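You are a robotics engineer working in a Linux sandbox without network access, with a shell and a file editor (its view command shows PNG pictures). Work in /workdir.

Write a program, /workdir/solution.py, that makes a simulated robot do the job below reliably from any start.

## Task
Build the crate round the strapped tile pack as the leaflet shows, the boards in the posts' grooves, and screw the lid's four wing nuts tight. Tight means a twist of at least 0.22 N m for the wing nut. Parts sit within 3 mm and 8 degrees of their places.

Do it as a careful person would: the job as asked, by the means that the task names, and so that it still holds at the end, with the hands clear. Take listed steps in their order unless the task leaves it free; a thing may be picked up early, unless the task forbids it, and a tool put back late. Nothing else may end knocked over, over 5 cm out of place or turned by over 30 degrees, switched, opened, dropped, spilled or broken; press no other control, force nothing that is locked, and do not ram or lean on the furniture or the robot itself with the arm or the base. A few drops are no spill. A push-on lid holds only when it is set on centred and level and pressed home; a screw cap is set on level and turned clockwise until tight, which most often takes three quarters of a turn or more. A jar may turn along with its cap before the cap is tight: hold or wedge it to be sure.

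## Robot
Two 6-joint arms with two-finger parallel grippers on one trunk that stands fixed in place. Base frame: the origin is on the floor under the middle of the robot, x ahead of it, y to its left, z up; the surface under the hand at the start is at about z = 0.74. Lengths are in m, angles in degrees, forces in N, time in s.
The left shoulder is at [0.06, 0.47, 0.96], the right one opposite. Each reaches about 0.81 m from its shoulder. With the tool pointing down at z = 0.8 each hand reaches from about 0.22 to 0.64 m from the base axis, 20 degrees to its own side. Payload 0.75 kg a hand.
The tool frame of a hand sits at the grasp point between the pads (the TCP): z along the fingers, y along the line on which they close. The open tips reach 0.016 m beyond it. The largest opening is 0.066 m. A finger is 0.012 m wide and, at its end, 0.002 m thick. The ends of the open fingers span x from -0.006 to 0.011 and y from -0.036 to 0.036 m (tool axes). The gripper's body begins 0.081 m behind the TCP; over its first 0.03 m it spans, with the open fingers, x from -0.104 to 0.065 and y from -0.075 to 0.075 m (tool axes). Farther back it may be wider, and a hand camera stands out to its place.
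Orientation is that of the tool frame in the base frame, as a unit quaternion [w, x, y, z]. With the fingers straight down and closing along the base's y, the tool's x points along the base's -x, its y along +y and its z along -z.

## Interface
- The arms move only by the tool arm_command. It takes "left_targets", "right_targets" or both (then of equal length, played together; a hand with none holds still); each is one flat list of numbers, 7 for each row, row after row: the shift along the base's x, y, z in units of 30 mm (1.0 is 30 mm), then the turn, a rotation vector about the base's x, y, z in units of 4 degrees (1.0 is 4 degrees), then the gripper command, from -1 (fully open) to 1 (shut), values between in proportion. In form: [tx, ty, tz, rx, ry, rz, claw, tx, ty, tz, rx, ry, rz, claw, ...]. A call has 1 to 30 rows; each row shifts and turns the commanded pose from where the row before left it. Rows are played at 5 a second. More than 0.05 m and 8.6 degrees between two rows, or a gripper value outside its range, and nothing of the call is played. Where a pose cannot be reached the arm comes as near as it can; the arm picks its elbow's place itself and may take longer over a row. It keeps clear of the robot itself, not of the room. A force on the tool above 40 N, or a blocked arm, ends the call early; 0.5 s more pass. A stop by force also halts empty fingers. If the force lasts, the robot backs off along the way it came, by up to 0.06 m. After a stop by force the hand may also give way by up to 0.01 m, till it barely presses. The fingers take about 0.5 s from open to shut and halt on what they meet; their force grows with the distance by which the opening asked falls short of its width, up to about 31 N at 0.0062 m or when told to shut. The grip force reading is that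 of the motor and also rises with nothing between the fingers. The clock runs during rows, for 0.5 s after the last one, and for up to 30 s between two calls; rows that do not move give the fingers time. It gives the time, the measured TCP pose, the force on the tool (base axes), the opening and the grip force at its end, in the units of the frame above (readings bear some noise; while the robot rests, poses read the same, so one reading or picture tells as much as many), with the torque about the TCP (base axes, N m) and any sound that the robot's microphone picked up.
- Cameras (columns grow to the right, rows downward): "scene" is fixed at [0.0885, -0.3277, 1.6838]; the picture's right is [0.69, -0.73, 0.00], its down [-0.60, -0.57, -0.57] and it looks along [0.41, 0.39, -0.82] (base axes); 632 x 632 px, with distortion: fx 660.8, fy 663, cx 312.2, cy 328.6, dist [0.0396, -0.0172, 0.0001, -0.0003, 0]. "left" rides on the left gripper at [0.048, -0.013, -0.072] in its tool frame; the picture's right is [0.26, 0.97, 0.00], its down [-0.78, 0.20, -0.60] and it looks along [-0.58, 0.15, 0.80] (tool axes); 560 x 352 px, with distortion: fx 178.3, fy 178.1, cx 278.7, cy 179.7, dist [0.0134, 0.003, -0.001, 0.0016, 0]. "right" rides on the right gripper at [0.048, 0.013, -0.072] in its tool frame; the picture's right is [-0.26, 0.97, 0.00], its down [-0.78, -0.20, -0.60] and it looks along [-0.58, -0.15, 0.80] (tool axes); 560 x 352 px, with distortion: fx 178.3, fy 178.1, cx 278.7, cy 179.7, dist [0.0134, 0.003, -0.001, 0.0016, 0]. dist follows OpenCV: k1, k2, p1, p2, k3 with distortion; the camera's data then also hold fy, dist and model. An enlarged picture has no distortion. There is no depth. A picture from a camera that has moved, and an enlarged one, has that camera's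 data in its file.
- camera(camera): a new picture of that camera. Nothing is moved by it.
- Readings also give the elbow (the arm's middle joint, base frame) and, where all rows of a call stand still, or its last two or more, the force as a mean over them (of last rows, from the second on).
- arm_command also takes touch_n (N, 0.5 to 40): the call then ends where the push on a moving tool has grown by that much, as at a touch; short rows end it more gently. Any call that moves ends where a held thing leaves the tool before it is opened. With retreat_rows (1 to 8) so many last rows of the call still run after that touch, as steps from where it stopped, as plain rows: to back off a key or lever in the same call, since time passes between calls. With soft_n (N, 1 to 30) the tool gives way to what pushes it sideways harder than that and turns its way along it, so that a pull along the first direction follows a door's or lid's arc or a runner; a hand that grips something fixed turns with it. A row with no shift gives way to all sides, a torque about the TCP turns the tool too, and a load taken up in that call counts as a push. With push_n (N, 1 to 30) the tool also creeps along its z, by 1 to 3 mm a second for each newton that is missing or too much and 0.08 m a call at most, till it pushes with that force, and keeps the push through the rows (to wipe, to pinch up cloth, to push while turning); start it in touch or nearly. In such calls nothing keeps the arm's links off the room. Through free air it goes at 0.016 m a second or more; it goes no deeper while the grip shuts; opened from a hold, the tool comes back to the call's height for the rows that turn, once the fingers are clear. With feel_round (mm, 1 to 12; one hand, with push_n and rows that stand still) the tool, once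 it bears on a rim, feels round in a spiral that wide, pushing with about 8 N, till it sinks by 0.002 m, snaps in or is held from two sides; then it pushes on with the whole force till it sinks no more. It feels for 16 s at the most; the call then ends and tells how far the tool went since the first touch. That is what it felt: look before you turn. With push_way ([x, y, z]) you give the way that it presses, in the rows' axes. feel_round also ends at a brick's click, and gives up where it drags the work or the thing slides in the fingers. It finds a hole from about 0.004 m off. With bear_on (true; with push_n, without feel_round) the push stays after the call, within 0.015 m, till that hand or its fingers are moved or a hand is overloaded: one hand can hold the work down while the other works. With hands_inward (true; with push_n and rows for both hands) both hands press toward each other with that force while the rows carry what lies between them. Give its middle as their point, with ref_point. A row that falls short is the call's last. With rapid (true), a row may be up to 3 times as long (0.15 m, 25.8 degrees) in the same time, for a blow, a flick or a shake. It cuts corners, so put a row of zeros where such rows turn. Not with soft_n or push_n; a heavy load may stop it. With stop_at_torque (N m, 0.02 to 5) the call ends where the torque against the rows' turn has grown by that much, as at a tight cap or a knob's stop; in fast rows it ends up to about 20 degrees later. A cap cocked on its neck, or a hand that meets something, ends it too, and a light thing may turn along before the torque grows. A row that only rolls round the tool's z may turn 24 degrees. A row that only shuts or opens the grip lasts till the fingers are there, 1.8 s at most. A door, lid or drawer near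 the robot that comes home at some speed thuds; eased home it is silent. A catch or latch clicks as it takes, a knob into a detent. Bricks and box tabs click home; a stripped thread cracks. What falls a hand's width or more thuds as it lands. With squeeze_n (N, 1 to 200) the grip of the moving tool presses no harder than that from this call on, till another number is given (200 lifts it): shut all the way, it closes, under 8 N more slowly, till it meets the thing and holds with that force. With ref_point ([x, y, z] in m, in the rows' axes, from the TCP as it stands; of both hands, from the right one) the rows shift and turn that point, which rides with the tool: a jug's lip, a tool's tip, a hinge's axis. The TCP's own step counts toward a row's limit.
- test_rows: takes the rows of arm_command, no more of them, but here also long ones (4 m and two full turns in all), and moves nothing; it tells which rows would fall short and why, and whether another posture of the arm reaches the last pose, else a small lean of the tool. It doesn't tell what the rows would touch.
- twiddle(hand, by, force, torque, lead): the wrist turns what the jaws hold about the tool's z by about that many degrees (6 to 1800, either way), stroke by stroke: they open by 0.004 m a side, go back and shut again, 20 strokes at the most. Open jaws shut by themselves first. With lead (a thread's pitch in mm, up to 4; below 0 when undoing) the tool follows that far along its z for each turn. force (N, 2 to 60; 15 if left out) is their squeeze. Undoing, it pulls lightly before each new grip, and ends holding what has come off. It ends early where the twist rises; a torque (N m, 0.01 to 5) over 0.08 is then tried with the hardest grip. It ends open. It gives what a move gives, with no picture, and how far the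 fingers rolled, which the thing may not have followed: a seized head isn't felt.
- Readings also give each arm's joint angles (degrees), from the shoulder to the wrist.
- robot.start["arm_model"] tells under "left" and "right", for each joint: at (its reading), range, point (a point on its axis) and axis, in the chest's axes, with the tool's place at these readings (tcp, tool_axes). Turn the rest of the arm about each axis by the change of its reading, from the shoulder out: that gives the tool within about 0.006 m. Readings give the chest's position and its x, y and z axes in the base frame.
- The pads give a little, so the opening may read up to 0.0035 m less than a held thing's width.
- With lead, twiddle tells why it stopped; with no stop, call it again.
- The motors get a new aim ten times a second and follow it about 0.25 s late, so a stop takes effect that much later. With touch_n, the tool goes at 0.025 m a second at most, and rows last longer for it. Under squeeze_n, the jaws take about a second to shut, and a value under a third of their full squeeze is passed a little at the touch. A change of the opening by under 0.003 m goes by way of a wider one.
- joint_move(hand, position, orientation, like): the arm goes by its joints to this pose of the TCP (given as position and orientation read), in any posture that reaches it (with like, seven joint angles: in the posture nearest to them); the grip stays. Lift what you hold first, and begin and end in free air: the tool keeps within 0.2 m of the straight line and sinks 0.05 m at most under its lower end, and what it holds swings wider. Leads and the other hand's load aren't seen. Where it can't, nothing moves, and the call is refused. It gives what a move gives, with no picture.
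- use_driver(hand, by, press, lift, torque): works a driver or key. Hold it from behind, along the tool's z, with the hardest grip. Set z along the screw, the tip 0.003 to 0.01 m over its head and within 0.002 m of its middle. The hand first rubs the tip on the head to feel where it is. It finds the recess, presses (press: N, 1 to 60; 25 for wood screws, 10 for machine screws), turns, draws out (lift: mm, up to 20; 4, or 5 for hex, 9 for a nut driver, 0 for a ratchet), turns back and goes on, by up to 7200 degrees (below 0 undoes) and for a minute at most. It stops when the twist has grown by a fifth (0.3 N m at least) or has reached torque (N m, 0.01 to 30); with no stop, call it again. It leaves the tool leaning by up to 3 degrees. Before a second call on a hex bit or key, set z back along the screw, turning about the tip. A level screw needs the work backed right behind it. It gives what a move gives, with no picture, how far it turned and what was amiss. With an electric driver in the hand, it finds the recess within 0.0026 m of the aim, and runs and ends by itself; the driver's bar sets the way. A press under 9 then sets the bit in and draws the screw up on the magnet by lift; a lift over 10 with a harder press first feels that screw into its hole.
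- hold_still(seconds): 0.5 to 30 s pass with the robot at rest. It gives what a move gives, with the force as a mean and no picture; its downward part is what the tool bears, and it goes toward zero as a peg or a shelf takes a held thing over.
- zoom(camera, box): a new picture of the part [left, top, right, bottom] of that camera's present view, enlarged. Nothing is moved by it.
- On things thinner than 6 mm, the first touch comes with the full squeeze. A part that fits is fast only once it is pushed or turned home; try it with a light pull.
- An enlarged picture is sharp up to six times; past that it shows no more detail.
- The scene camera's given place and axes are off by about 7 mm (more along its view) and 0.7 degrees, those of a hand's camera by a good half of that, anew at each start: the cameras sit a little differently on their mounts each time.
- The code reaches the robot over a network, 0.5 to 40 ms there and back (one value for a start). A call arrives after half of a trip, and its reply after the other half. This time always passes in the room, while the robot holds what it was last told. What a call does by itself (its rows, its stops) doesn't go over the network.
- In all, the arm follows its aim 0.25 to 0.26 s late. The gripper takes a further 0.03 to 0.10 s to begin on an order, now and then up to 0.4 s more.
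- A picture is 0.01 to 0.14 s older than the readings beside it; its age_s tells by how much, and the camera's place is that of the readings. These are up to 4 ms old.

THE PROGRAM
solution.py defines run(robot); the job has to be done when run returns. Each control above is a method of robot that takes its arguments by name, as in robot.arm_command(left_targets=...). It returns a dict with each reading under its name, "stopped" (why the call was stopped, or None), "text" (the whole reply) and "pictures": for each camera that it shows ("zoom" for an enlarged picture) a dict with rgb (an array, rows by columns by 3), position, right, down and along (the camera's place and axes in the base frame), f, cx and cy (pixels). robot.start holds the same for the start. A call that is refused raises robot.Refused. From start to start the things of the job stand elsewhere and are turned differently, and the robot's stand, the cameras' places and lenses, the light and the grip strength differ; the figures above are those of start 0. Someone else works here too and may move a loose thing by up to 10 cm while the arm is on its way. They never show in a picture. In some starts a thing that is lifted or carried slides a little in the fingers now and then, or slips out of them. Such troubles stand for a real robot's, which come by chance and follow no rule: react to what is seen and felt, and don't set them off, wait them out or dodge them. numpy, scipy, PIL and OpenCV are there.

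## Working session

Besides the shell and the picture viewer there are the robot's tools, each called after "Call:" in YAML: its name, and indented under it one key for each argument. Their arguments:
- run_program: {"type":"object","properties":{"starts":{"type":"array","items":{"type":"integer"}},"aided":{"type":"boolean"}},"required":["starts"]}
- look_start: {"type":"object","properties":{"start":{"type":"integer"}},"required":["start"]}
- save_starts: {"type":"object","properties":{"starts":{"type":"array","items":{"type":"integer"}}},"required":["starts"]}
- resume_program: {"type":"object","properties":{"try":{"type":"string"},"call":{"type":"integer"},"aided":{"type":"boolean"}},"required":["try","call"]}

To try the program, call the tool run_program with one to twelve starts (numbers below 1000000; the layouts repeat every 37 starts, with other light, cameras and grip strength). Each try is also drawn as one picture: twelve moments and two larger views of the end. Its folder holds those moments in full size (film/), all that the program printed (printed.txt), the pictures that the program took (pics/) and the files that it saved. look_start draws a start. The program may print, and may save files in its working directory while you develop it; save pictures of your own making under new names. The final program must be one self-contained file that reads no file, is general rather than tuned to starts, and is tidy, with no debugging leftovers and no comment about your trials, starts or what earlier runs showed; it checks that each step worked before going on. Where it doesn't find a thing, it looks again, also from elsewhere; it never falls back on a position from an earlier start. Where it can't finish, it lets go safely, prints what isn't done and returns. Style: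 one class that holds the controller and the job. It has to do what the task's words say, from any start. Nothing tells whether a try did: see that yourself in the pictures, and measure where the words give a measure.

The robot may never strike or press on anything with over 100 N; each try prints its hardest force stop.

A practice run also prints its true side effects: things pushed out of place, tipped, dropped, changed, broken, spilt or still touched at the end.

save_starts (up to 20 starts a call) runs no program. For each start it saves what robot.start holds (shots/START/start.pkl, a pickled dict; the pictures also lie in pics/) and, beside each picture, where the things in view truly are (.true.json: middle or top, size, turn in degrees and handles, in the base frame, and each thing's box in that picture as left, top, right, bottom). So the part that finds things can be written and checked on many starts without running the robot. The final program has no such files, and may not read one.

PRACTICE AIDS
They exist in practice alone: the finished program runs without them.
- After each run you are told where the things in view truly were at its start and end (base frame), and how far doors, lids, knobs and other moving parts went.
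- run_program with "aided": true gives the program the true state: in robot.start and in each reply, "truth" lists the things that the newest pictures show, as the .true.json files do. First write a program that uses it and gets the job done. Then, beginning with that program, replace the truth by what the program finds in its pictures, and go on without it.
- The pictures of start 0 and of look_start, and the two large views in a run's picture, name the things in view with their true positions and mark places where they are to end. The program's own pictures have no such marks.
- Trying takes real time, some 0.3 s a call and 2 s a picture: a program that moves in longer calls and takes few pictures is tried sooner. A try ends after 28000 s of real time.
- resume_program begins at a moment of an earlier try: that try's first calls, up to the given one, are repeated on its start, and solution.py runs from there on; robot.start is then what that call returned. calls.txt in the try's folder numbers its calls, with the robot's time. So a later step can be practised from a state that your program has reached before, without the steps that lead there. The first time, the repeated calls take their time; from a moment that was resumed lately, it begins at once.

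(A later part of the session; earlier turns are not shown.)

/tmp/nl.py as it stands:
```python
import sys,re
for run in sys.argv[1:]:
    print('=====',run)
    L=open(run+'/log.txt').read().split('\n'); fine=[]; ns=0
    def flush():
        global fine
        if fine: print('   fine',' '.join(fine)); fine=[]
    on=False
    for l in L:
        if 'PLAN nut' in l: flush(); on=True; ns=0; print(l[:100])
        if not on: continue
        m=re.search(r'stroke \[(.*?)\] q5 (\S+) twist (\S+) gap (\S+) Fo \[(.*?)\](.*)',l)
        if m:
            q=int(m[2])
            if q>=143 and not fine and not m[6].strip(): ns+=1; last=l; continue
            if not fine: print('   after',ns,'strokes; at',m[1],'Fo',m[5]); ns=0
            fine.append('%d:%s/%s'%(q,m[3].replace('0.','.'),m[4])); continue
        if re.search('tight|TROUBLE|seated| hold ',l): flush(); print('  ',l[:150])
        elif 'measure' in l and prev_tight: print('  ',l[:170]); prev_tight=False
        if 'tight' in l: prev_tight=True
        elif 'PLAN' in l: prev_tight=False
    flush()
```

View /workdir/runs/047_start33/film.png

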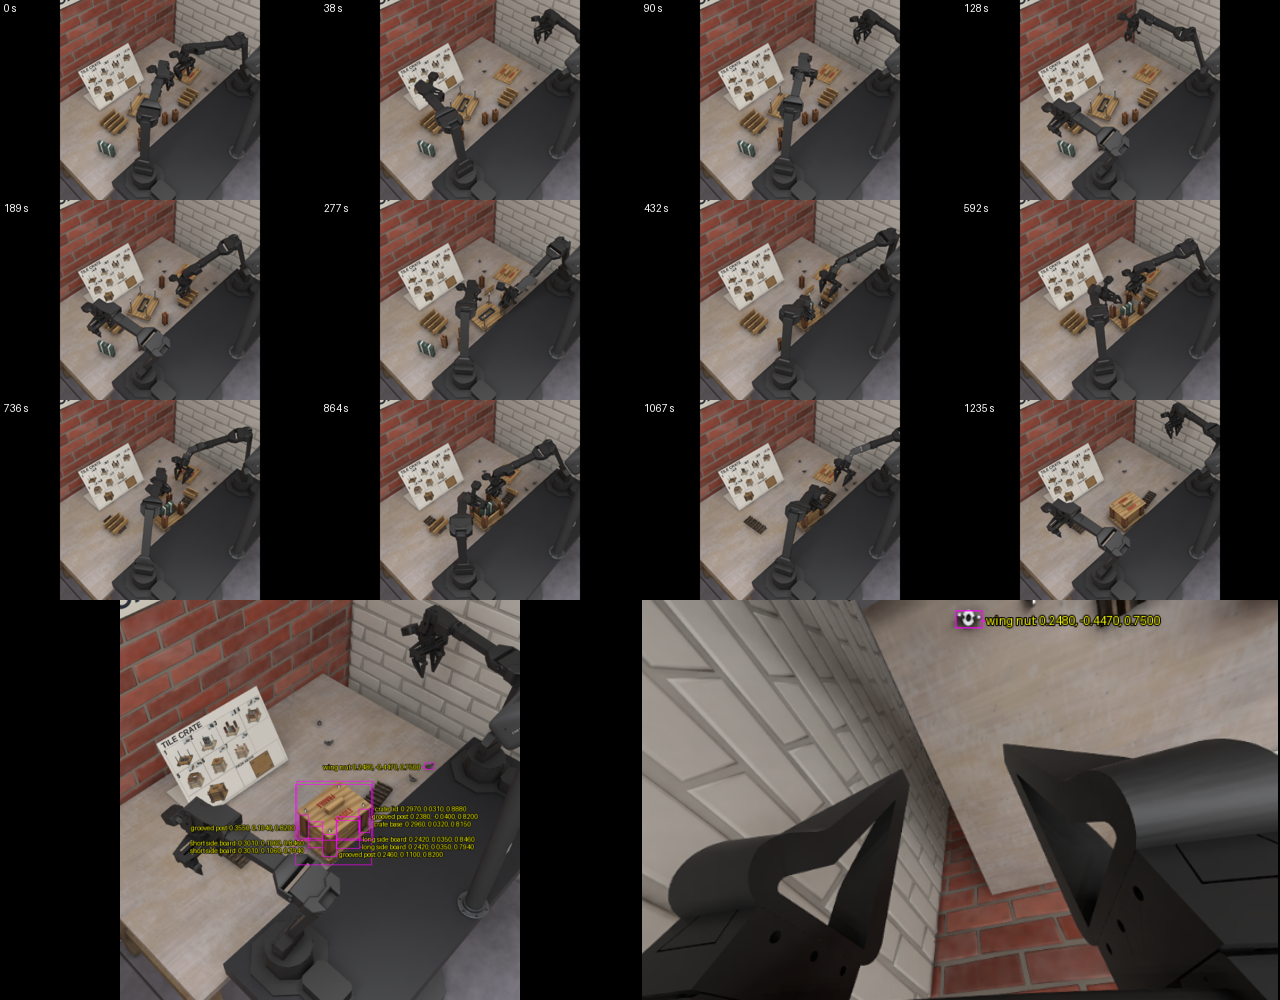

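```bash
cd /workdir/runs; python3 /tmp/nl.py 044_start21 047_start34 2>/dev/null | cut -c1-330 | head -70; grep -l "has not taken" */log.txt; grep -c "PLAN nut" 04[3-7]*/log.txt | tr '\n' ' '; sed -n 1,40p ../src/b_shapes.py
```

```text
===== 044_start21
822 1022s PLAN nut right tilt 0 [-75. -55. 140.] from [ 284.  -507.5] short 0 cost 2.5
   920 1198s tight 0.5385652915314896 0.06488943844288168
   926 1201s measure [-0.4 -0.1  0.4][-0.1  0.1  0.1] 0.60/1038 | [-0.  -0.3  1.5][ 0.5  0.  -0.9] 0.39/514 | [-0.2  0.1  0.9][ 0.   0.  -0.1] 0.65/780 cam [0. 0. 0.][0. 0. 
   926 1201s seated [-0.1 -0.1  0.8][  0.6   0.1 -26.6] 0.39
926 1201s PLAN nut right tilt 0 [ 75. -55. 140.] from [ 266.7 -441.3] short 0 cost 2.7
   1023 1374s tight 0.3978783870085972 0.049140236620985156
   1029 1376s measure [-1.3  0.8  1.1][0.1 0.1 0.1] 0.50/711 | [-1.  -0.5  1.2][ 0.  -0.2 -0.6] 0.35/510 | [ 0.2 -0.1  0.8][-0.2  0.1 -0.1] 0.66/803 cam [0. 0. 0.][0. 0. 0.]
   1029 1376s seated [-0.1 -0.   0.2][  0.4   0.  161.7] 0.35
1050 1415s PLAN nut left tilt 0 [-75.  55. 140.] from [262.9  39.5] short 0 cost 0.7
   1100 1482s TROUBLE the nut has slid in the fingers ['<lambda>', 'fill_seat', 'enter', 'insist_on_grip']
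1111 1502s PLAN nut left tilt 0 [-75.  55. 140.] from [381.6 252. ] short 0 cost 2.3
   1244 1676s TROUBLE the nut does not go in ['<lambda>', 'fill_seat', 'enter']
1254 1697s PLAN nut left tilt 0 [-75.  55. 140.] from [379.9 248.7] short 0 cost 2.2
   1385 1869s TROUBLE the nut does not go in ['<lambda>', 'fill_seat', 'enter']
   1386 1870s TROUBLE there is no room to put the nut down ['empty_hands']
   1386 1870s TROUBLE there is no room to put the nut down ['empty_hands']
   1386 1870s TROUBLE there is no room to put the nut down ['empty_hands']
   1386 1870s TROUBLE there is no room to put the nut down ['empty_hands']
   1386 1870s TROUBLE there is no room to put the nut down ['empty_hands']
   1386 1870s TROUBLE there is no room to put the nut down ['empty_hands']
   1386 1870s TROUBLE there is no room to put the nut down ['empty_hands']
   1386 1870s seated 16 cpu 186
===== 047_start34
1031 1352s PLAN nut right tilt 0 [-75. -55. 140.] from [ 585.5 -364.4] short 0 cost 2.5
   1085 1426s hold left [-2.1  2.5  1.7][-0.9 -1.4  0.7] dz 1.0 F [-8.0, 6.5, 15.0] cost 3.5 [ 45.  62. 140.] tilt 62
   after 10 strokes; at  0.4 -1.6 18.2 Fo 5.6, -2.5, 4.0
   fine 132:.03/21.9 132:.01/21.3 132:.25/21.7 134:.35/21.9 136:.40/21.9
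   1157 1585s tight 0.39705264702683435 0.08206436384409399
   1169 1597s measure [-0.8  0.3 -0. ][-0. -0. -0.] 0.08/96 | [-0.1  0.2  1.4][ 0.  -0.1 -2.8] 0.07/530 | [-0.7 -0.3  0.8][-0.3  0.1 -1.1] 0.35/752 cam [0. 0. 0.][0. 0. 0.]
   1169 1597s seated [-0.8 -0.6  1.4][ 0.  -0.1 58.7] 0.07
   1169 1597s TROUBLE the nut is not down on the lid ['<lambda>', 'fill_seat', 'tighten']
   1177 1608s measure [-0.5 -0.1  0.1][-0. -0. -0.] 0.08/112 | [ 1.9 -1.4 -2.8][-0.  -0.   6.1] 0.12/496 | [ 0.2  0.  -0. ][0. 0. 0.] 0.41/926 cam [0. 0. 0.][0. 0. 0.]
   1183 1623s hold left [-2.   2.4  0.4][-0.7 -0.7  1. ] dz 1.6 F [-1.0, 0.6, 14.2] cost 3.5 [ 45.  62. 140.] tilt 62
   1302 1988s TROUBLE the nut does not get tight ['<lambda>', 'fill_seat', 'tighten', 'run_down']
   1312 2006s measure [0.6 0.3 0.1][-0.  0.  0.] 0.03/96 | [-0.2 -0.1  0.7][-0.1 -0.1 -2.6] 0.07/486 | [ 0.1  0.4 -0.2][ 0.  -0.2 -0.8] 0.22/875 cam [0. 0. 0.][0. 0. 0.]
   1312 2006s TROUBLE the crate is not where it was ['<lambda>', 'fill_seat', 'tighten', 'measure', 'lose']
   1330 2061s TROUBLE the crate is not to be seen ['find_crate']
   1348 2116s TROUBLE the crate is not to be seen ['find_crate']
   1349 2121s seated 15 cpu 190
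047_start10/log.txt
047_start8/log.txt
043_start1/log.txt:1 043_start11/log.txt:2 043_start13/log.txt:2 043_start26/log.txt:2 044_start18/log.txt:4 044_start19/log.txt:4 044_start21/log.txt:5 044_start22/log.txt:3 044_start23/log.txt:0 044_start24/log.txt:4 044_start27/log.txt:4 044_start28/log.txt:4 045_start21/log.txt:1 045_start22/log.txt:4 045_start23/log.txt:0 045_start31/log.txt:4 047_start0/log.txt:4 047_start10/log.txt:3 047_start16/log.txt:4 047_start2/log.txt:2 047_start21/log.txt:2 047_start23/log.txt:1 047_start33/log.txt:5 047_start34/log.txt:1 047_start35/log.txt:4 047_start36/log.txt:4 047_start5/log.txt:0 047_start8/log.txt:3 

# ---------------------------------------------------------------- shapes of the parts (given in mm)

def rectangle(x0, x1, y0, y1):
    return [(x0, y0), (x1, y0), (x1, y1), (x0, y1)]


def prism(corners, z0, z1):
    """Edges of an upright prism."""
    sides = list(zip(corners, corners[1:] + corners[:1]))
    return [(*a, z, *b, z) for a, b in sides for z in (z0, z1)] + [(*a, z0, *a, z1) for a in corners]


def circle(x, y, z, radius, count=16):
    """A level circle as short tangents."""
    angles = np.arange(count) * 2 * np.pi / count
    return [(x + radius * c + 0.1 * s, y + radius * s - 0.1 * c, z, x + radius * c - 0.1 * s, y + radius * s + 0.1 * c, z)
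            for c, s in zip(np.cos(angles), np.sin(angles))]


def solid(x0, x1, y0, y1, z0, z1):
    return min(x0, x1), min(y0, y1), min(z0, z1), max(x0, x1), max(y0, y1), max(z0, z1)


def box_corners(low, high):
    return np.array(list(itertools.product(*zip(low, high))))


def measured(points, tangents, solids, rods):
    low, high = solids[:, :3].min(0), solids[:, 3:].max(0)
    return Record(points=points, tangents=tangents, solids=solids, rods=rods, low=low, high=high,
                  centre=(low + high) / 2, radius=np.linalg.norm(high - low) / 2, corners=box_corners(low, high))


def make_shape(edges, solids, spacing, rods=()):
    """Points along the edges with their directions, the solid boxes, and upright cylinders (x, y, z0, z1, r)."""
    edges = np.array(edges, float) * MM
    span = edges[:, 3:] - edges[:, :3]
    length = np.linalg.norm(span, axis=1)
```

```bash
cd /workdir/runs; awk '/PLAN nut/{f++} f==2' 047_start34/log.txt | cut -c1-170 | head -90; grep -n "def nut_shape" -A14 ../src/b_shapes.py
```

```text
126:def nut_shape():
127-    """The wings stand out along x."""
128-    edges, solids = circle(0, 0, 8.5, 4.25, 20) + circle(0, 0, 8.5, 8.9, 28), [solid(-6.3, 6.3, -6.3, 6.3, 0, 8.4)]
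129-    wing = [(6.3, 8.5), (12.5, 19.7), (17, 19.7), (19, 16), (19, 10)]
130-    for a in (-1, 1):
131-        edges += [(a * x0, y, z0, a * x1, y, z1) for (x0, z0), (x1, z1) in zip(wing, wing[1:]) for y in (-2.1, 2.1)]
132-        edges += [(a * 19, -2.1, 16, a * 19, 2.1, 16)]
133-        solids += [solid(a * 6.4, a * 12.5, -2.1, 2.1, 3, 9.5), solid(a * 12.5, a * 17, -2.1, 2.1, 7, 19.7),
134-                   solid(a * 10, a * 19, -2.1, 2.1, 9, 15), solid(-3, 3, 0, a * 8.3, 0, 8.4)]
135-    return make_shape(edges, solids, 1.2)
136-
137-
138-def leaflet_shape():
139-    def on_face(y, up):
140-        return up * 0.52, y, up * 0.854
```

```bash
cd /workdir/runs; awk '/PLAN nut/{f++} f==1' 047_start0/log.txt | cut -c1-150 | grep -v "^[0-9]* [0-9]*s \(grip\|measure\)" | head -80; python3 /tmp/nl.py 047_start0 047_start16 047_start36 047_start35| cut -c1-260 | grep -v "measure\|seated"
```

```text
846 1167s PLAN nut left tilt 0 [ 75. -55. 140.] from [263.  -49.1] short 0 cost 1.9
851 1182s refit nut [-0.2 -2.2  0.2][ 0.2 -0.2 -2.3] 0.50/0.46/144
853 1185s   over [[-0.8  2.  -5.7]] [-0.5  0.2  0. ]
854 1187s   over [[-0.  -1.4  0.5]] [0.  0.1 0.3]
855 1188s   over [[ 0.   0.7 -2.5]] [-0.3  0.1 -0.1]
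856 1188s refit nut [0.1 0.  0.1][ 0.2 -0.2  0.6] 0.48/0.41/142
857 1190s grasp [0.1 0.4 0.1]
858 1192s shut 36.6
869 1216s align [[-2.3 -1.5 17. ]]
870 1218s   over [[ 0.2  1.4 -2.5]] [0.5 0.3 0. ]
871 1219s   over [[ 0.7 -1.1  0.5]] [ 0.  -0.2 -0. ]
872 1221s   over [[-0.1 -1.3  0.8]] [-0.1  0.3 -0.2]
873 1223s   over [[-1.2 -0.2 -1.7]] [ 0.  -0.1  0. ]
874 1224s   over [[-1.  -0.5 -0.9]] [0.1 0.  0.1]
875 1226s   over [[-0.2  0.4  0.4]] [-0.  -0.1  0.2]
879 1226s align [[ 0.1 -1.1  4.2]]
880 1228s   over [[ 0.4 -0.6 -1.2]] [-0.1  0.  -0.2]
881 1230s   over [[0.4 0.4 0.6]] [-0. -0.  0.]
882 1232s   over [[-0.6  0.3  0.4]] [0.2 0.2 0.1]
883 1234s   over [[ 0.2 -0.6 -0.9]] [0.1 0.1 0.1]
887 1234s align [[0.3 1.9 6.3]]
888 1236s   over [[-0.   1.   0.7]] [0.  0.2 0.2]
889 1238s   over [[ 0.6 -0.6 -0. ]] [-0.1 -0.2 -0.3]
890 1239s   over [[-1.  -0.3 -0.7]] [ 0.1 -0.  -0.2]
891 1241s   over [[-0.3  1.3 -0.3]] [-0.1 -0.2 -0.1]
892 1243s   over [[ 0.4 -1.   0.3]] [-0.  -0.1 -0.1]
893 1244s   over [[ 0.3  0.6 -1.1]] [-0.1 -0.1  0.1]
897 1244s align [[-0.2 -0.5  6.5]]
902 1247s align [[ 0.2  0.  -3. ]]
907 1253s align [[ 0.4 -0.1 -3.8]]
911 1260s   over [[ 0.2 -0.4  0.6]] [ 0.6  1.1 -0.3]
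913 1265s stroke [ 1.8  2.6 19.4] q5 144 twist 0.05 gap 21.4 Fo [-1.0, -0.3, 0.2] 
916 1271s   over [[-0.7 -0.2 -3.8]] [-0.1 -0.4  0.2]
917 1273s   over [[ 0.3 -0.5 -0.3]] [-0.1  0.3 -0.3]
919 1277s stroke [ 0.2  2.7 18.1] q5 143 twist 0.06 gap 21.8 Fo [-0.2, -0.2, 1.3] 
923 1283s   over [[-0.4  0.2 -0.2]] [ 0.1 -0.  -0.1]
925 1287s stroke [ 1.3  2.  19.8] q5 143 twist 0.07 gap 21.9 Fo [-1.4, -0.2, 1.5] 
929 1294s   over [[ 0.1  1.  -1.5]] [ 0.5 -0.2 -0.4]
931 1298s stroke [ 1.1  1.4 21.5] q5 143 twist 0.07 gap 21.8 Fo [-0.8, -0.5, 0.8] 
934 1304s   over [[-0.4 -0.1  0.3]] [-0.2  0.1  0.3]
936 1308s stroke [ 0.6  2.3 20. ] q5 144 twist 0.12 gap 21.4 Fo [-0.7, 0.3, -0.4] 
940 1315s   over [[-0.1  0.5 -1.8]] [ 0.3  0.  -0.2]
942 1319s stroke [ 0.3  2.1 21.4] q5 144 twist 0.11 gap 21.3 Fo [0.1, -0.5, -0.2] 
945 1325s   over [[ 0.2 -0.6  0.7]] [-0.1 -0.   0.2]
947 1329s stroke [ 0.6  3.2 19.7] q5 143 twist 0.14 gap 21.4 Fo [0.1, -0.1, -0.4] 
951 1336s   over [[-0.9 -1.3 -0.8]] [ 0.2  0.  -0.4]
952 1337s   over [[-0.7  0.8 -0.9]] [-0.1  0.   0. ]
954 1342s stroke [ 0.7  2.8 20.6] q5 144 twist 0.08 gap 21.9 Fo [-0.9, -0.6, 1.4] 
957 1347s   over [[-0.5 -0.5 -0. ]] [-0.   0.  -0.2]
959 1352s stroke [ 0.3  2.3 20. ] q5 144 twist 0.05 gap 21.7 Fo [0.1, 1.0, 0.5] 
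963 1359s   over [[ 0.6  0.5 -1.6]] [ 0.2 -0.   0.1]
966 1373s stroke [-0.5  1.3 19.9] q5 144 twist 0.11 gap 21.8 Fo [0.4, 0.4, 0.4] 
969 1378s   over [[-0.8  0.6  1.1]] [-0.3  0.1  0. ]
971 1386s stopped stopped in row 20 (left hand): the torque grew by the amount asked; the commanded pose is now the measured one
971 1386s stroke [ 0.2  0.7 20.6] q5 -6 twist -0.01 gap 21.8 Fo [-0.1, -0.8, 0.3] stopped in row 20 (left hand): the torque grew by the amount
973 1388s stroke [ 0.3  0.7 20.5] q5 -5 twist 0.28 gap 21.8 Fo [0.2, 0.6, 0.0] 
974 1388s stroke [ 0.2  0.7 20.5] q5 -4 twist 0.38 gap 21.7 Fo [-0.3, -0.6, -0.9] 
975 1389s stroke [ 0.2  0.6 20.5] q5 -2 twist 0.41 gap 21.8 Fo [0.5, 0.0, 0.5] 
975 1389s tight 0.4100598850167879 0.07585504221874671
986 1398s seated [-0.3 -0.   0.3][  0.1  -0.3 161.8] 0.42
986 1398s RELAY nut right tilt 0 [ 429.8 -308.3] [263. -50.] cost 2.5
988 1405s refit nut [0.4 0.8 0.5][-0.2 -0.1  1.2] 0.36/0.31/142
990 1408s   over [[ 0.6  0.8 -2.2]] [ 0.1  0.  -0.2]
991 1408s refit nut [ 0.  -0.1  0.1][-0.3 -0.1  0. ] 0.30/0.24/140
992 1409s grasp [-0.2  1.4 -0.1]
993 1411s shut 36.9
1001 1427s   over [[ 1.9  1.5 -0.8]] [ 0.6  0.1 -0.2]
1002 1429s   over [[-2.8 -0.4 -1.2]] [-0.3 -0.1  0.1]
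1003 1431s   over [[-1.5 -1.7 -2.1]] [-0.3 -0.2  0. ]
1004 1432s   over [[ 0.5 -0.8 -0.4]] [-0.1 -0.1 -0. ]
1008 1436s refit nut [0.  0.3 1.5][ 0.1 -0.  -0.1] 0.35/0.28/140
===== 047_start0
846 1167s PLAN nut left tilt 0 [ 75. -55. 140.] from [263.  -49.1] short 0 cost 1.9
   after 10 strokes; at  0.2  0.7 20.6 Fo -0.1, -0.8, 0.3
   fine -6:-.01/21.8 -5:.28/21.8 -4:.38/21.7 -2:.41/21.8
   975 1389s tight 0.4100598850167879 0.07585504221874671
1008 1436s PLAN nut left tilt 0 [ 75.  55. 140.] from [263.7 -47.5] short 0 cost 1.9
   after 10 strokes; at  1.  -0.8 20.1 Fo -1.6, -0.1, 0.0
   fine -14:.02/21.7 -13:.14/22.1 -12:.30/22.1 -11:.31/22.1 -9:.35/22.1 -7:.43/22.2
   1122 1644s tight 0.429157121266018 0.07389259159175457
1152 1685s PLAN nut left tilt 0 [-75. -55. 140.] from [262.3 -50.1] short 0 cost 2.0
   1197 1757s hold right [-4.6 -1.8  2. ][ 0.6 -1.2 -0.4] dz 2.2 F [-2.5, -3.7, 11.5] cost 3.6 [ 82.  22. 140.] tilt 50
   after 10 strokes; at -0.6  3.  20.6 Fo 3.6, 3.4, 4.3
   fine 93:.01/21.4 94:.15/21.8 95:.41/21.8 96:.50/22.4
   1264 1908s tight 0.49727831625739344 0.12089955216486795
1310 1976s PLAN nut left tilt 0 [-75.  55. 140.] from [262.8 -50.6] short 0 cost 2.1
   1359 2062s hold right [-3.8 -2.1  0.8][ 0.3 -1.4 -0.2] dz 2.4 F [-3.9, -7.2, 13.4] cost 3.9 [ 82. -22. 140.] tilt 50
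   after 10 strokes; at -2.  -0.  19.8 Fo 2.3, 2.6, 3.8
   fine 79:-.00/21.7 80:.39/22.1
   1420 2195s tight 0.38904953919286894 0.06909239585341327
===== 047_start16
805 1105s PLAN nut left tilt 0 [-75. -55. 140.] from [621.3 449.5] short 0 cost 2.6
   after 10 strokes; at -0.5  0.8 21.3 Fo -0.6, 0.1, 0.8
   fine 0:.01/22.2 0:.08/21.5 2:.12/21.9 5:-.00/21.9 6:.18/22.0 7:.43/22.3
   907 1291s tight 0.42986326715872114 0.09879849207192465
939 1343s PLAN nut left tilt 0 [-75.  55. 140.] from [319.  -25.1] short 0 cost 1.5
   981 1408s hold right [-1.9 -2.1  1.4][ 0.5 -1.2 -0.2] dz 1.0 F [-1.4, -2.8, 11.1] cost 3.8 [ 45. -62. 140.] tilt 62
   after 10 strokes; at  1.8  4.5 20.  Fo -7.0, -6.7, 3.4
   fine 119:.03/23.1 119:.36/23.2
   1041 1548s tight 0.3604282039524016 0.04428506931818922
1071 1591s PLAN nut left tilt 0 [ 75. -55. 140.] from [344.5 -24.2] short 0 cost 2.0
   after 10 strokes; at  0.1  0.6 20.7 Fo 0.0, 0.3, 0.0
   fine -14:-.02/22.1 -13:.16/22.6 -12:.26/22.6 -10:.28/22.7 -8:.29/22.7 -7:.30/22.4 -5:.36/22.6 -3:.38/22.7 -2:.40/22.7
   1174 1783s tight 0.40031147321783134 0.07334181047435193
1206 1831s PLAN nut left tilt 0 [ 75.  55. 140.] from [345.5 -22.4] short 0 cost 1.9
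   1256 1906s hold right [-1.6  2.2  1.1][-0.6 -1.3 -0. ] dz 0.9 F [-0.7, 5.4, 9.8] cost 4.1 [-82.  22. 140.] tilt 62
   after 0 strokes; at  0.1  0.4 22.9 Fo 0.7, -9.6, 3.6
   fine -26:-.00/21.4 -25:.05/21.4 -23:.01/21.4 -21:-.01/21.5 -19:.06/21.5 -17:.07/21.5 -16:.09/21.5 -14:.11/21.3 -12:.04/21.3 -10:.13/21.3 -9:.12/21.3 -7:.08/21.2 -5:.04/21.2 -3:.12/21.6 -1:.05/21.6 0:.10/21.6 2:.11/21.9 144:.08/21.6 145:.04/21.9 144:.05/21.5
   1343 2080s tight 0.4300326502611992 0.07512732500569938
   1356 2105s TROUBLE the nut is not down on the lid ['<lambda>', 'fill_seat', 'tighten']
   1368 2126s hold right [-1.7  1.9  1.2][-0.3 -1.3  0.2] dz 0.9 F [-1.9, 2.2, 10.5] cost 4.1 [-82.  22. 140.] tilt 62
   after 0 strokes; at -4.7 -0.5 26.7 Fo -0.2, -10.1, 3.8
   fine -14:.07/21.3 -12:.10/21.5 -11:.04/21.0 -9:.05/21.2 -7:.00/21.2 -5:.05/21.4 -3:.06/21.4 -2:.08/21.8 1:-.00/21.8 2:.09/21.7 4:-.00/21.8 6:.08/21.8 7:.05/21.4 9:.03/21.4 11:.04/21.4 13:.10/21.2 15:.09/21.2 -38:-.06/21.3 -37:.06/21.4 -35:.04/21.5 -33:.12/2
   1521 2515s TROUBLE the nut does not get tight ['<lambda>', 'fill_seat', 'tighten', 'run_down']
   1525 2521s stopped stopped in row 5 (right hand): the force on the tool passed its limit at 40 N (the readings are from after the stop); the commanded pose is now the mea
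   1553 2578s hold right [-1.4  2.7  0.3][-1.1 -1.1  0.7] dz 1.1 F [-1.0, 4.5, 10.5] cost 3.8 [-82. -22. 140.] tilt 62
   after 0 strokes; at -0.1 -1.1 25.3 Fo -0.8, 3.8, 3.7
   fine -62:.05/22.5 -62:.33/22.7 -60:.38/22.8
   1563 2589s tight 0.38048073807321753 0.07
===== 047_start36
997 1400s PLAN nut left tilt 0 [ 75. -55. 140.] from [385.8   1.1] short 0 cost 2.4
   after 11 strokes; at -0.6 -0.1 20.7 Fo 0.5, 1.0, -1.3
   fine -7:-.04/22.0 -6:.09/21.7 -5:.02/21.5 -3:.04/21.5 -1:.03/21.4 1:.10/21.7 2:.34/22.0 3:.47/22.2
   1122 1652s tight 0.46909906947087165 0.04779941388870106
1154 1702s PLAN nut left tilt 0 [ 75.  55. 140.] from [385.9   1.6] short 0 cost 2.4
   after 10 strokes; at -1.6 -1.3 19.6 Fo -0.1, 0.7, -0.1
   fine 31:.03/21.4 32:.13/21.5 34:.24/22.3 36:.07/21.0 38:.05/21.3 40:.05/21.4 41:.20/21.7 42:.35/22.3 44:.48/22.4
   1288 1944s tight 0.4814640228224471 0.06319217164087687
1321 1988s PLAN nut left tilt 0 [-75.  55. 140.] from [386.8   0.8] short 0 cost 2.4
   1377 2073s hold right [-2.9  0.3  1.2][-0.  -1.4 -0.1] dz 1.4 F [0.0, -0.8, 11.4] cost 3.1 [ 82. -22. 140.] tilt 50
   after 10 strokes; at -1.6 -1.5 20.  Fo 2.2, 3.3, 3.8
   fine 88:-.04/21.5 89:.00/22.1 91:.06/21.5 93:.00/22.1 94:.15/22.7 97:.03/22.2 98:-.04/22.2 100:.01/22.2 102:.02/21.9 104:.17/21.9 104:-.00/21.5 105:.01/21.5 107:.13/22.0 108:.34/22.1 109:.38/22.1
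   1457 2233s tight 0.3805667414711113 0.054886684230839866
1491 2297s PLAN nut left tilt 0 [-75. -55. 140.] from [410.   27.5] short 0 cost 2.0
   1557 2398s hold right [-3.5 -2.3  1.8][ 0.7 -1.4 -0.1] dz 1.5 F [-4.9, -6.8, 10.2] cost 3.6 [ 82.  22. 140.] tilt 50
   after 10 strokes; at -0.9  0.  22.6 Fo -14.7, -17.8, 1.6
   fine 73:.09/21.9 73:.05/21.7 73:.29/21.6 75:.23/21.7 77:.29/21.7 79:.32/21.7 81:.36/21.8 83:.19/22.2 84:.36/22.2 86:.35/22.2 88:.34/22.2 89:.29/22.3 91:.39/22.4
   1636 2554s tight 0.38849003667393994 0.0796020439731907
===== 047_start35
912 1230s PLAN nut left tilt 0 [-75.  55. 140.] from [313. 275.] short 0 cost 2.4
   1012 1348s hold right [-2.6  4.7 -0.3][-1.  -0.8  1.4] dz 2.4 F [-1.0, -15.6, 13.9] cost 3.8 [ 45. -62. 140.] tilt 62
   after 10 strokes; at  0.7  1.9 17.1 Fo -1.2, 3.2, 3.5
   fine 28:.05/21.9 30:.10/22.0 31:.18/22.0 33:.20/22.0 35:.19/22.0 36:.16/22.0 38:.20/22.1 40:.20/22.1 42:.22/22.1 43:.19/22.1 45:.20/22.1 47:.25/22.1 49:.27/22.1 50:.26/22.1 52:.22/22.1 54:.26/22.1 56:.21/22.1
   1089 1496s tight plateau 0.07284669519574372
1105 1531s PLAN nut right tilt 0 [ 75.  55. 140.] from [ 437.2 -425.9] short 0 cost 2.5
   1149 1597s hold left [-2.2  4.6  1.7][-1.4 -1.3  0.5] dz 1.2 F [8.1, -2.5, 15.5] cost 3.8 [-82. -22. 140.] tilt 62
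   after 10 strokes; at -2.7 -1.  17.6 Fo -3.4, 3.2, 5.6
   fine 23:.02/21.6 25:.06/21.8 27:.03/21.8 28:.06/21.8 30:.04/21.9 32:.08/21.8 34:.07/22.7 36:.00/21.0 38:.01/21.3 39:.06/21.3 41:.10/21.9 42:.15/22.3 43:.26/22.5 46:.29/22.5 47:.27/22.5 49:.24/22.5 51:.34/22.5
   1230 1754s tight plateau 0.040657693859598054
1242 1768s PLAN nut right tilt 0 [ 75. -55. 140.] from [ 285.9 -368.3] short 0 cost 2.5
   1284 1827s hold left [-1.8  1.5  0.5][-1.  -0.8  0.6] dz 1.4 F [-11.5, 7.4, 17.1] cost 3.6 [-82. -22. 140.] tilt 62
   after 10 strokes; at -3.3 -1.1 22.1 Fo 3.4, -0.1, 5.7
   fine 102:.05/22.4 102:-.02/21.6 104:.06/21.7 105:.05/21.9 107:.21/22.2 108:.35/22.3 110:.42/22.6
   1352 1975s tight 0.4180720379423403 0.08203256369858557
1381 2016s PLAN nut left tilt 0 [-75. -55. 140.] from [291.8  51.4] short 0 cost 0.5
   1422 2069s hold right [-2.2 -3.4  0.7][ 0.7 -1.2 -1. ] dz 1.7 F [-15.4, -10.8, 12.3] cost 3.6 [ 45.  62. 140.] tilt 62
   after 10 strokes; at -0.9  1.  19.8 Fo -7.8, -6.2, 1.7
   fine 76:.04/21.7 77:.14/22.1 78:.29/22.1 80:.34/22.2 82:.36/22.2 84:.31/22.3 86:.37/22.3 87:.33/22.2 89:.31/22.2 91:.36/22.3 93:.35/22.3
   1497 2221s tight 0.34936534591309104 0.08931772058843494
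```

```bash
cd /workdir/runs; python3 - <<'E'
import glob,re,numpy as np
for f in sorted(glob.glob('04[3-7]*/log.txt')):
    on=False; S=[];N=[]
    for l in open(f):
        if 'PLAN' in l or 'RELAY' in l: on='PLAN nut' in l
        if on and ' measure ' in l:
            s=re.findall(r'(\d\.\d\d)/\d+',l)
            if len(s)==3: S.append(float(s[2])); N.append(float(s[1]))
    if S: print(f[:12],len(S),'lid',np.sort(S)[:5],np.median(S),'nut',np.sort(N)[:4],np.median(N))
E
grep -h "TROUBLE" 04[3-7]*/log.txt | sed 's/^[0-9]* [0-9]*s //' | cut -d'[' -f1 | sort | uniq -c | sort -rn
```

```text
044_start18/ 21 lid [0.59 0.6  0.6  0.6  0.61] 0.63 nut [0.37 0.39 0.4  0.43] 0.48
044_start19/ 21 lid [0.59 0.6  0.61 0.61 0.62] 0.66 nut [0.38 0.39 0.45 0.46] 0.5
044_start21/ 52 lid [0.64 0.65 0.65 0.65 0.66] 0.67 nut [0.26 0.27 0.28 0.29] 0.55
044_start22/ 20 lid [0.03 0.61 0.61 0.61 0.62] 0.65 nut [0.01 0.33 0.34 0.39] 0.5
044_start24/ 21 lid [0.58 0.58 0.6  0.6  0.62] 0.64 nut [0.38 0.42 0.43 0.47] 0.52
044_start27/ 20 lid [0.54 0.55 0.55 0.56 0.57] 0.66 nut [0.36 0.38 0.39 0.41] 0.445
044_start28/ 20 lid [0.58 0.58 0.59 0.6  0.6 ] 0.63 nut [0.35 0.38 0.41 0.44] 0.495
045_start21/ 5 lid [0.15 0.62 0.66 0.66 0.68] 0.66 nut [0.11 0.47 0.49 0.51] 0.49
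045_start22/ 20 lid [0.61 0.62 0.62 0.62 0.63] 0.65 nut [0.37 0.42 0.43 0.46] 0.51
045_start31/ 31 lid [0.56 0.57 0.57 0.58 0.58] 0.62 nut [0.33 0.39 0.39 0.39] 0.49
047_start0/l 25 lid [0.21 0.59 0.63 0.63 0.64] 0.68 nut [0.06 0.38 0.42 0.42] 0.52
047_start10/ 17 lid [0.62 0.63 0.63 0.66 0.66] 0.67 nut [0.2  0.35 0.38 0.42] 0.47
047_start16/ 25 lid [0.05 0.31 0.38 0.58 0.61] 0.66 nut [0.02 0.09 0.17 0.37] 0.51
047_start2/l 12 lid [0.5  0.51 0.52 0.52 0.66] 0.69 nut [0.45 0.48 0.49 0.5 ] 0.505
047_start21/ 6 lid [0.2  0.62 0.66 0.66 0.66] 0.66 nut [0.26 0.44 0.47 0.48] 0.475
047_start23/ 8 lid [0.04 0.6  0.6  0.61 0.61] 0.61 nut [0.03 0.37 0.45 0.45] 0.455
047_start34/ 8 lid [0.22 0.35 0.41 0.7  0.7 ] 0.7 nut [0.07 0.07 0.12 0.49] 0.495
047_start35/ 26 lid [0.59 0.59 0.6  0.61 0.61] 0.63 nut [0.37 0.4  0.43 0.46] 0.515
047_start36/ 25 lid [0.6  0.61 0.64 0.64 0.64] 0.66 nut [0.3  0.4  0.4  0.41] 0.51
047_start8/l 18 lid [0.59 0.59 0.6  0.6  0.62] 0.64 nut [0.2  0.39 0.41 0.41] 0.475
     16 TROUBLE there is no room to put the nut down 
     15 TROUBLE the crate is not to be seen 
     13 TROUBLE the left arm was stopped on its way 
     12 TROUBLE the crate is not where it was 
      9 TROUBLE the nut does not get tight 
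      8 TROUBLE the right arm has met something 
      7 TROUBLE the nut is not where it was 
      7 TROUBLE the nut has slid in the fingers 
      5 TROUBLE the nut is not down on the lid 
      4 TROUBLE the long board sticks on its way down 
      3 TROUBLE the long board has slid in the fingers 
      3 TROUBLE the lid is not where it was 
      3 TROUBLE the left arm has met something 
      3 TROUBLE not all parts are to be seen: nut 
      2 TROUBLE the short board is not where it was 
      2 TROUBLE the pack has slipped out of the fingers 
      2 TROUBLE the nut has not taken the thread 
      2 TROUBLE the nut does not go in 
      2 TROUBLE not all parts are to be seen: short board 
      1 TROUBLE the short board has slid in the fingers 
      1 TROUBLE the right arm was stopped on its way 
      1 TROUBLE the post sticks on its way down 
      1 TROUBLE the post has slid in the fingers 
      1 TROUBLE the pack has slid in the fingers 
      1 TROUBLE the nut has slipped out of the fingers 
      1 TROUBLE the long board is not where it was 
      1 TROUBLE the lid has slipped out of the fingers 
      1 TROUBLE the lid has slid in the fingers 
      1 TROUBLE no free way for the left arm 
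```

```bash
cd /workdir/src; sed -n 100,308p c_vision.py
```

```text
    A thing's spread is how far it may lie from where it was: three shifts and three turns about its middle, in its own
    axes. Each fit has the pose, the count of its edge points in view, the share of them that were found (score), that
    share on its weakest side, and the information matrix.
    """
    fits = [Record(shape=thing.shape, T=thing.T) for thing in things]
    views = [Record(**vars(view)) for view in views]
    doubt = next((view.doubt for view in views if view.doubt is not None), np.ones(6))
    stiffness = 1 / np.concatenate([thing.spread for thing in things] + [doubt]) ** 2
    moved = np.zeros(len(stiffness))
    for reach in reaches:
        matches = []
        for view, (k, fit) in itertools.product(views, enumerate(fits)):
            match = edge_matches(view, fit, [*others, *fits[:k], *fits[k + 1:]], reach * MM)
            if match:
                match.thing, match.J = k, np.zeros((len(match.offset), len(moved)))
                match.J[:, 6 * k:6 * k + 6] = match.by_thing
                match.J[:, -6:] = match.by_camera * (view.doubt is not None)
                matches.append(match)
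        x = np.zeros(len(moved))
        for narrowing in np.geomspace(0.6, 0.15, 6):
            information, pull = np.diag(stiffness), -stiffness * moved
            for m in matches:
                sigma = max(0.5, m.width * narrowing)
                weight = m.strength * np.exp(-(m.offset - (m.J @ x)[:, None]) ** 2 / (2 * sigma ** 2))
                total = weight.sum(1)
                trust = total / (total + 0.3) / (4 * sigma ** 2)
                information += m.J.T @ (m.J * trust[:, None])
                pull += m.J.T @ (trust * (weight * m.offset).sum(1) / (total + 1e-9))
            x = np.linalg.solve(information, pull)
        moved += x
        for fit, step in zip(fits, x.reshape(-1, 6)):
            fit.T = fit.T @ pose(fit.shape.centre) @ small_pose(step) @ pose(-fit.shape.centre)
        for view in views:
            view.camera = view.camera @ small_pose(x[-6:] * (view.doubt is not None))
    for k, fit in enumerate(fits):
        own = [m for m in matches if m.thing == k]
        found = np.concatenate([[], *((m.strength * np.exp(-(m.offset - (m.J @ x)[:, None]) ** 2 / (2 * m.blur ** 2))).max(1) for m in own)])
        sides = np.vstack([np.zeros((0, 4)), *(m.sides for m in own)])
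        fit.count, fit.score, fit.weakest = len(found), found.sum() / max(len(found), 1), (found @ sides / (sides.sum(0) + 1)).min()
        fit.information, fit.views = information[6 * k:6 * k + 6, 6 * k:6 * k + 6], views
    return fits


def fit_shape(views, shape, T, spread, reaches=(4, 2, 1, 0.6), others=()):
    return fit_things(views, [Record(shape=shape, T=T, spread=spread)], reaches, others)[0]


def best_fit(views, shape, starts, spread, reaches, others=(), good=0.58):
    """The best of the fits from several poses; that from the first is taken if it is good or nearly the best."""
    first = fit_shape(views, shape, starts[0], spread, reaches, others)
    if first.score > good:
        return first
    rest = max((fit_shape(views, shape, T, spread, reaches, others) for T in starts[1:]), key=lambda fit: fit.score, default=first)
    return rest if rest.score > first.score + 0.06 else first


def round_about(T, distance):
    """A pose, and eight more at that distance round it on the level."""
    return [T] + [pose(distance * turn_z(k * np.pi / 4)[0]) @ T for k in range(8)]


def spread_of(shift, height, tilt, yaw):
    """A spread from mm and degrees."""
    return np.array([shift * MM, shift * MM, height * MM, tilt * DEG, tilt * DEG, yaw * DEG])


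def edge_layers(gx, gy, blur):
    """For eight directions, how much more edge there is near each pixel than round about."""
    layers, xx, xy, yy = [], (gx * gx).sum(2), (gx * gy).sum(2), (gy * gy).sum(2)
    for k in range(8):
        c, s = np.float32(np.cos(k * np.pi / 8)), np.float32(np.sin(k * np.pi / 8))
        across = np.clip(c * c * xx + 2 * c * s * xy + s * s * yy, 0, xx + yy)
        g = np.maximum(np.sqrt(across) - 1.5 * np.sqrt(xx + yy - across), 0)
        edge = cv2.GaussianBlur(cv2.dilate(g * g / (g * g + 9), np.ones((3, 3))), (0, 0), blur)
        layers.append(edge - 0.7 * cv2.blur(edge, (31, 31)))
    return np.array(layers)


def layer_of(normals):
    return np.round(np.arctan2(normals[:, 1], normals[:, 0]) / (np.pi / 8)).astype(int) % 8


def slid_poses(view, shape, T, radius, others=(), count=3):
    """The poses, turned about the camera by up to radius pixels, at which the shape lies best on the picture."""
    seen = seen_edges(view, shape, T, others)
    if not len(seen.points):
        return []
    layers = np.pad(edge_layers(view.gx, view.gy, 2.0), ((0, 0), (radius, radius), (radius, radius)))
    votes = np.zeros((2 * radius + 1,) * 2, np.float32)
    for (u, v), k in zip(np.round(seen.uv).astype(int), layer_of(seen.normals)):
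        votes += layers[k, v:v + 2 * radius + 1, u:u + 2 * radius + 1]
    rows, columns = np.nonzero(votes == cv2.dilate(votes, np.ones((9, 9))))
    start, poses = seen.uv.mean(0) - view.middle, []
    for i in np.argsort(-votes[rows, columns])[:count]:
        end = start + [columns[i] - radius, rows[i] - radius]
        turn = np.cross(unit(np.r_[start, view.focal]), unit(np.r_[end, view.focal]))
        poses.append(view.camera @ pose(R=rotation(turn)) @ inverse(view.camera) @ T)
    return poses


# ---------------------------------------------------------------- searching pictures for parts

def make_kind(shape, number, period, cell, least, colour=None, spots=(), foot=0.0, heading=0.0):
    """A kind of part: how many there are, the turn after which it looks the same, and how it is recognised.

    cell is the grain of the search in mm, least the lowest score that counts, spots are places of the given colour.
    """
    return Record(shape=shape, number=number, period=period * DEG, cell=cell * MM, least=least, colour=colour,
                  spots=np.array(spots, float).reshape(-1, 3) * MM, foot=foot * MM, heading=heading)


KINDS = {
    "base": make_kind(base_shape(), 1, 180, 2.5, 0.45, "wood", [(0, 50, 28), (0, -50, 28)]),
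    "leaflet": make_kind(leaflet_shape(), 1, 60, 5, 0.35),
    "lid": make_kind(lid_shape(), 1, 180, 2.5, 0.45, "wood", [(60, 0, 8), (-60, 0, 8)]),
    "pack": make_kind(pack_shape(), 1, 180, 1.5, 0.4, "green", [(12, 0, 100), (-12, 0, 100)]),
    "post": make_kind(post_shape(), 4, 360, 1, 0.45, "wood", [(-9, -9, 104), (10, -10, 104), (-10, 10, 104)]),
    "long board": make_kind(board_shape(132), 4, 180, 1.3, 0.33, "wood", [(x, 0, 52) for x in (-58, -20, 20, 58)], 8),
    "short board": make_kind(board_shape(92), 4, 180, 1.3, 0.33, "wood", [(x, 0, 52) for x in (-38, 0, 38)], 8),
    "nut": make_kind(nut_shape(), 4, 180, 0.9, 0.3, "grey", [(0, 0, 8.5), (0, 6, 8.5), (0, -6, 8.5)]),
}
BASE, RACK, PLATE, NOTCHES = KINDS["base"].shape, rack_shape(), plate_shape(), notches_shape()
CRATE = make_shape(prism(rectangle(-100, 100, -80, 80), 0, 170), [solid(-100, 100, -80, 80, 0, 170)], 10)


def colour_mask(lab, colour):
    richness = np.hypot(lab[..., 1], lab[..., 2]) / (lab[..., 0] + 16)
    if colour == "wood":
        return (richness > 0.24) & (lab[..., 2] > lab[..., 1])
    return lab[..., 1] < -1 if colour == "green" else richness < 0.27


def top_edges(shape, cell):
    """The level edges that show from above, thinned out, as points and normals for each of the main heights."""
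    p, boxes = shape.points[:, None], shape.solids
    under = ((p[..., :2] > boxes[:, :2] - 0.5 * MM) & (p[..., :2] < boxes[:, 3:5] + 0.5 * MM)).all(2)
    keep = (np.abs(shape.tangents[:, 2]) < 0.01) & ~(under & (boxes[:, 5] > p[..., 2] + 2 * MM)).any(1)
    points, normals = shape.points[keep], shape.tangents[keep] @ turn_z(np.pi / 2)
    levels = np.round(points[:, 2] / (2 * cell))
    heights, counts = np.unique(levels, return_counts=True)
    stride = int(np.ceil(len(points) / 90))
    return [(points[levels == z][::stride], normals[levels == z][::stride]) for z in heights[counts > 0.1 * len(points)]]


def from_above(view, image, height, low, cell, size):
    """What the picture shows of a level plane, on a grid whose columns and rows run along x and y."""
    M = inverse(view.camera)
    K = np.array([[view.focal, 0, view.middle[0]], [0, view.focal, view.middle[1]], [0, 0, 1]])
    H = K @ np.c_[M[:3, :2] * cell, apply(M, [*low, height])]
    return cv2.warpPerspective(image, H, size, flags=cv2.INTER_LINEAR | cv2.WARP_INVERSE_MAP)


def likely_poses(view, kind, area, taken=(), count=8):
    """The places and turns on the table, within an area (low and high corner), where the view looks most like the kind."""
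    shape, cell, z = kind.shape, kind.cell, TABLE + kind.foot
    rays = np.c_[(box_corners((0, 0), view.size) - view.middle) / view.focal, np.ones(4)] @ view.camera[:3, :3].T
    spots = view.camera[:2, 3] + rays[:, :2] * (view.camera[2, 3] - z) / np.maximum(-rays[:, 2:], 0.05)
    low, high = np.maximum(area[0], spots.min(0) - 0.05), np.minimum(area[1], spots.max(0) + 0.05)
    if (high - low).min() < 4 * cell:
        return []
    border = int(np.hypot(*np.maximum(shape.high, -shape.low)[:2]) / cell) + 2
    columns, rows = ((high - low) / cell).astype(int).tolist()
    grid = (low - border * cell, cell, (columns + 2 * border, rows + 2 * border))
    shrink = cell * view.focal / np.linalg.norm(view.camera[:3, 3] - [*(low + high) / 2, z])
    lab = cv2.GaussianBlur(view.lab, (0, 0), max(0.3, 0.4 * shrink))

    def shifted(image, points):
        return [image[..., v:v + rows:2, u:u + columns:2] for u, v in np.round(points[:, :2] / cell).astype(int) + border]

    templates = []
    for points, normals in top_edges(shape, cell):
        inside = cv2.erode(from_above(view, np.ones(lab.shape[:2], np.uint8), z + points[0, 2], *grid), np.ones((7, 7)))
        gx, gy = (g * inside[..., None] for g in gradients(from_above(view, lab, z + points[0, 2], *grid)))
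        templates.append((points, normals, edge_layers(gx, gy, 1.0)))
    free = np.ones(grid[2][::-1], np.uint8)
    if kind.colour:
        painted = colour_mask(from_above(view, lab, z + kind.spots[0, 2], *grid), kind.colour)
        free = cv2.dilate(painted.astype(np.uint8), np.ones((3, 3)))
    for thing in taken:
        footprint = (apply(thing.T, thing.shape.corners)[:, :2] - grid[0]) / cell
        cv2.fillConvexPoly(free, cv2.convexHull(footprint.astype(np.int32)), 0)
    yaws = kind.heading + np.linspace(-0.5, 0.5, int(kind.period * border / 2.5), endpoint=False) * kind.period
    best, best_yaw = np.zeros((2, (rows + 1) // 2, (columns + 1) // 2), np.float32)
    for yaw in yaws:
        R, votes = turn_z(yaw).T, np.zeros_like(best)
        for points, normals, layers in templates:
            for piece, k in zip(shifted(layers, points @ R), layer_of(normals @ R)):
                votes += piece[k]
        for piece in shifted(free, kind.spots @ R):
            votes *= piece
        best_yaw[votes > best] = yaw
        best = np.maximum(best, votes)
    floor = max(0.4 * best.max(), 0.1 * sum(len(points) for points, _, _ in templates))
    v, u = np.nonzero((best == cv2.dilate(best, np.ones((7, 7)))) & (best > floor))
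    return [raised(on_table(*(low + 2 * cell * np.array([u[i], v[i]])), best_yaw[v[i], u[i]]), kind.foot)
            for i in np.argsort(-best[v, u])[:count]]


def overlapping(a, b):
    """Whether the middle or an end of one thing lies over the footprint of the other."""
    for one, other in ((a, b), (b, a)):
        probes = one.shape.centre + np.outer([-0.3, 0, 0.3], [one.shape.high[0] - one.shape.low[0], 0, 0])
        p = apply(inverse(other.T) @ one.T, probes)[:, :2]
        if ((p > other.shape.low[:2] - 4 * MM) & (p < other.shape.high[:2] + 4 * MM)).all(1).any():
            return True
    return False
```

```bash
cd /workdir/runs; grep -c "stopped on its way" 04[3-7]*/log.txt | grep -v ":0"; for r in 047_start2 047_start5 047_start8 047_start21 047_start23 047_start10; do echo == $r; grep "TROUBLE\|seated [0-9]* cpu" $r/log.txt | cut -c1-150 | uniq -f2 | head -12; done
```

```text
045_start23/log.txt:3
047_start5/log.txt:2
047_start8/log.txt:9
== 047_start2
1033 1444s TROUBLE the crate is not where it was ['<lambda>', 'fill_seat', 'tighten', 'sits', 'measure', 'lose']
1052 1502s TROUBLE the crate is not to be seen ['find_crate']
1107 1679s seated 16 cpu 160
== 047_start5
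218 305s TROUBLE the left arm was stopped on its way ['<lambda>', 'fill_seat', 'approach', 'attend', 'travel']
228 321s TROUBLE the left arm was stopped on its way ['empty_hands', 'set_down', 'travel']
643 858s TROUBLE the long board sticks on its way down ['<lambda>', 'fill_seat', 'let_down']
734 993s TROUBLE the long board has slid in the fingers ['<lambda>', 'fill_seat', 'enter', 'insist_on_grip']
804 1131s TROUBLE the long board sticks on its way down ['<lambda>', 'fill_seat', 'let_down']
1003 1462s seated 8 cpu 160
== 047_start8
1076 1525s TROUBLE the nut has not taken the thread ['<lambda>', 'fill_seat', 'start_nut']
1084 1541s TROUBLE the left arm was stopped on its way ['empty_hands', 'set_down', 'travel']
1132 1600s seated 16 cpu 127
== 047_start21
224 318s TROUBLE the pack has slipped out of the fingers ['<lambda>', 'fill_seat', 'enter', 'errors_at_mouth', 'measure', 'check_grip', 'load', 'lose'
806 1045s TROUBLE the nut is not where it was ['<lambda>', 'fill_seat', 'pick', 'grasp', 'refit', 'lose']
933 1259s TROUBLE the crate is not where it was ['<lambda>', 'fill_seat', 'tighten', 'sits', 'measure', 'lose']
952 1314s TROUBLE the crate is not to be seen ['find_crate']
989 1430s seated 15 cpu 158
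== 047_start23
1282 1840s TROUBLE the nut does not get tight ['<lambda>', 'fill_seat', 'tighten', 'run_down']
1292 1851s TROUBLE the crate is not where it was ['<lambda>', 'fill_seat', 'tighten', 'measure', 'lose']
1310 1910s TROUBLE the crate is not to be seen ['find_crate']
1347 2036s seated 15 cpu 234
== 047_start10
1212 1721s TROUBLE the nut has not taken the thread ['<lambda>', 'fill_seat', 'start_nut']
1218 1742s TROUBLE the nut has slipped out of the fingers ['empty_hands', 'set_down', 'check_grip', 'load', 'lose']
1370 1926s TROUBLE not all parts are to be seen: nut ['search', 'survey']
1666 2262s seated 16 cpu 294
```

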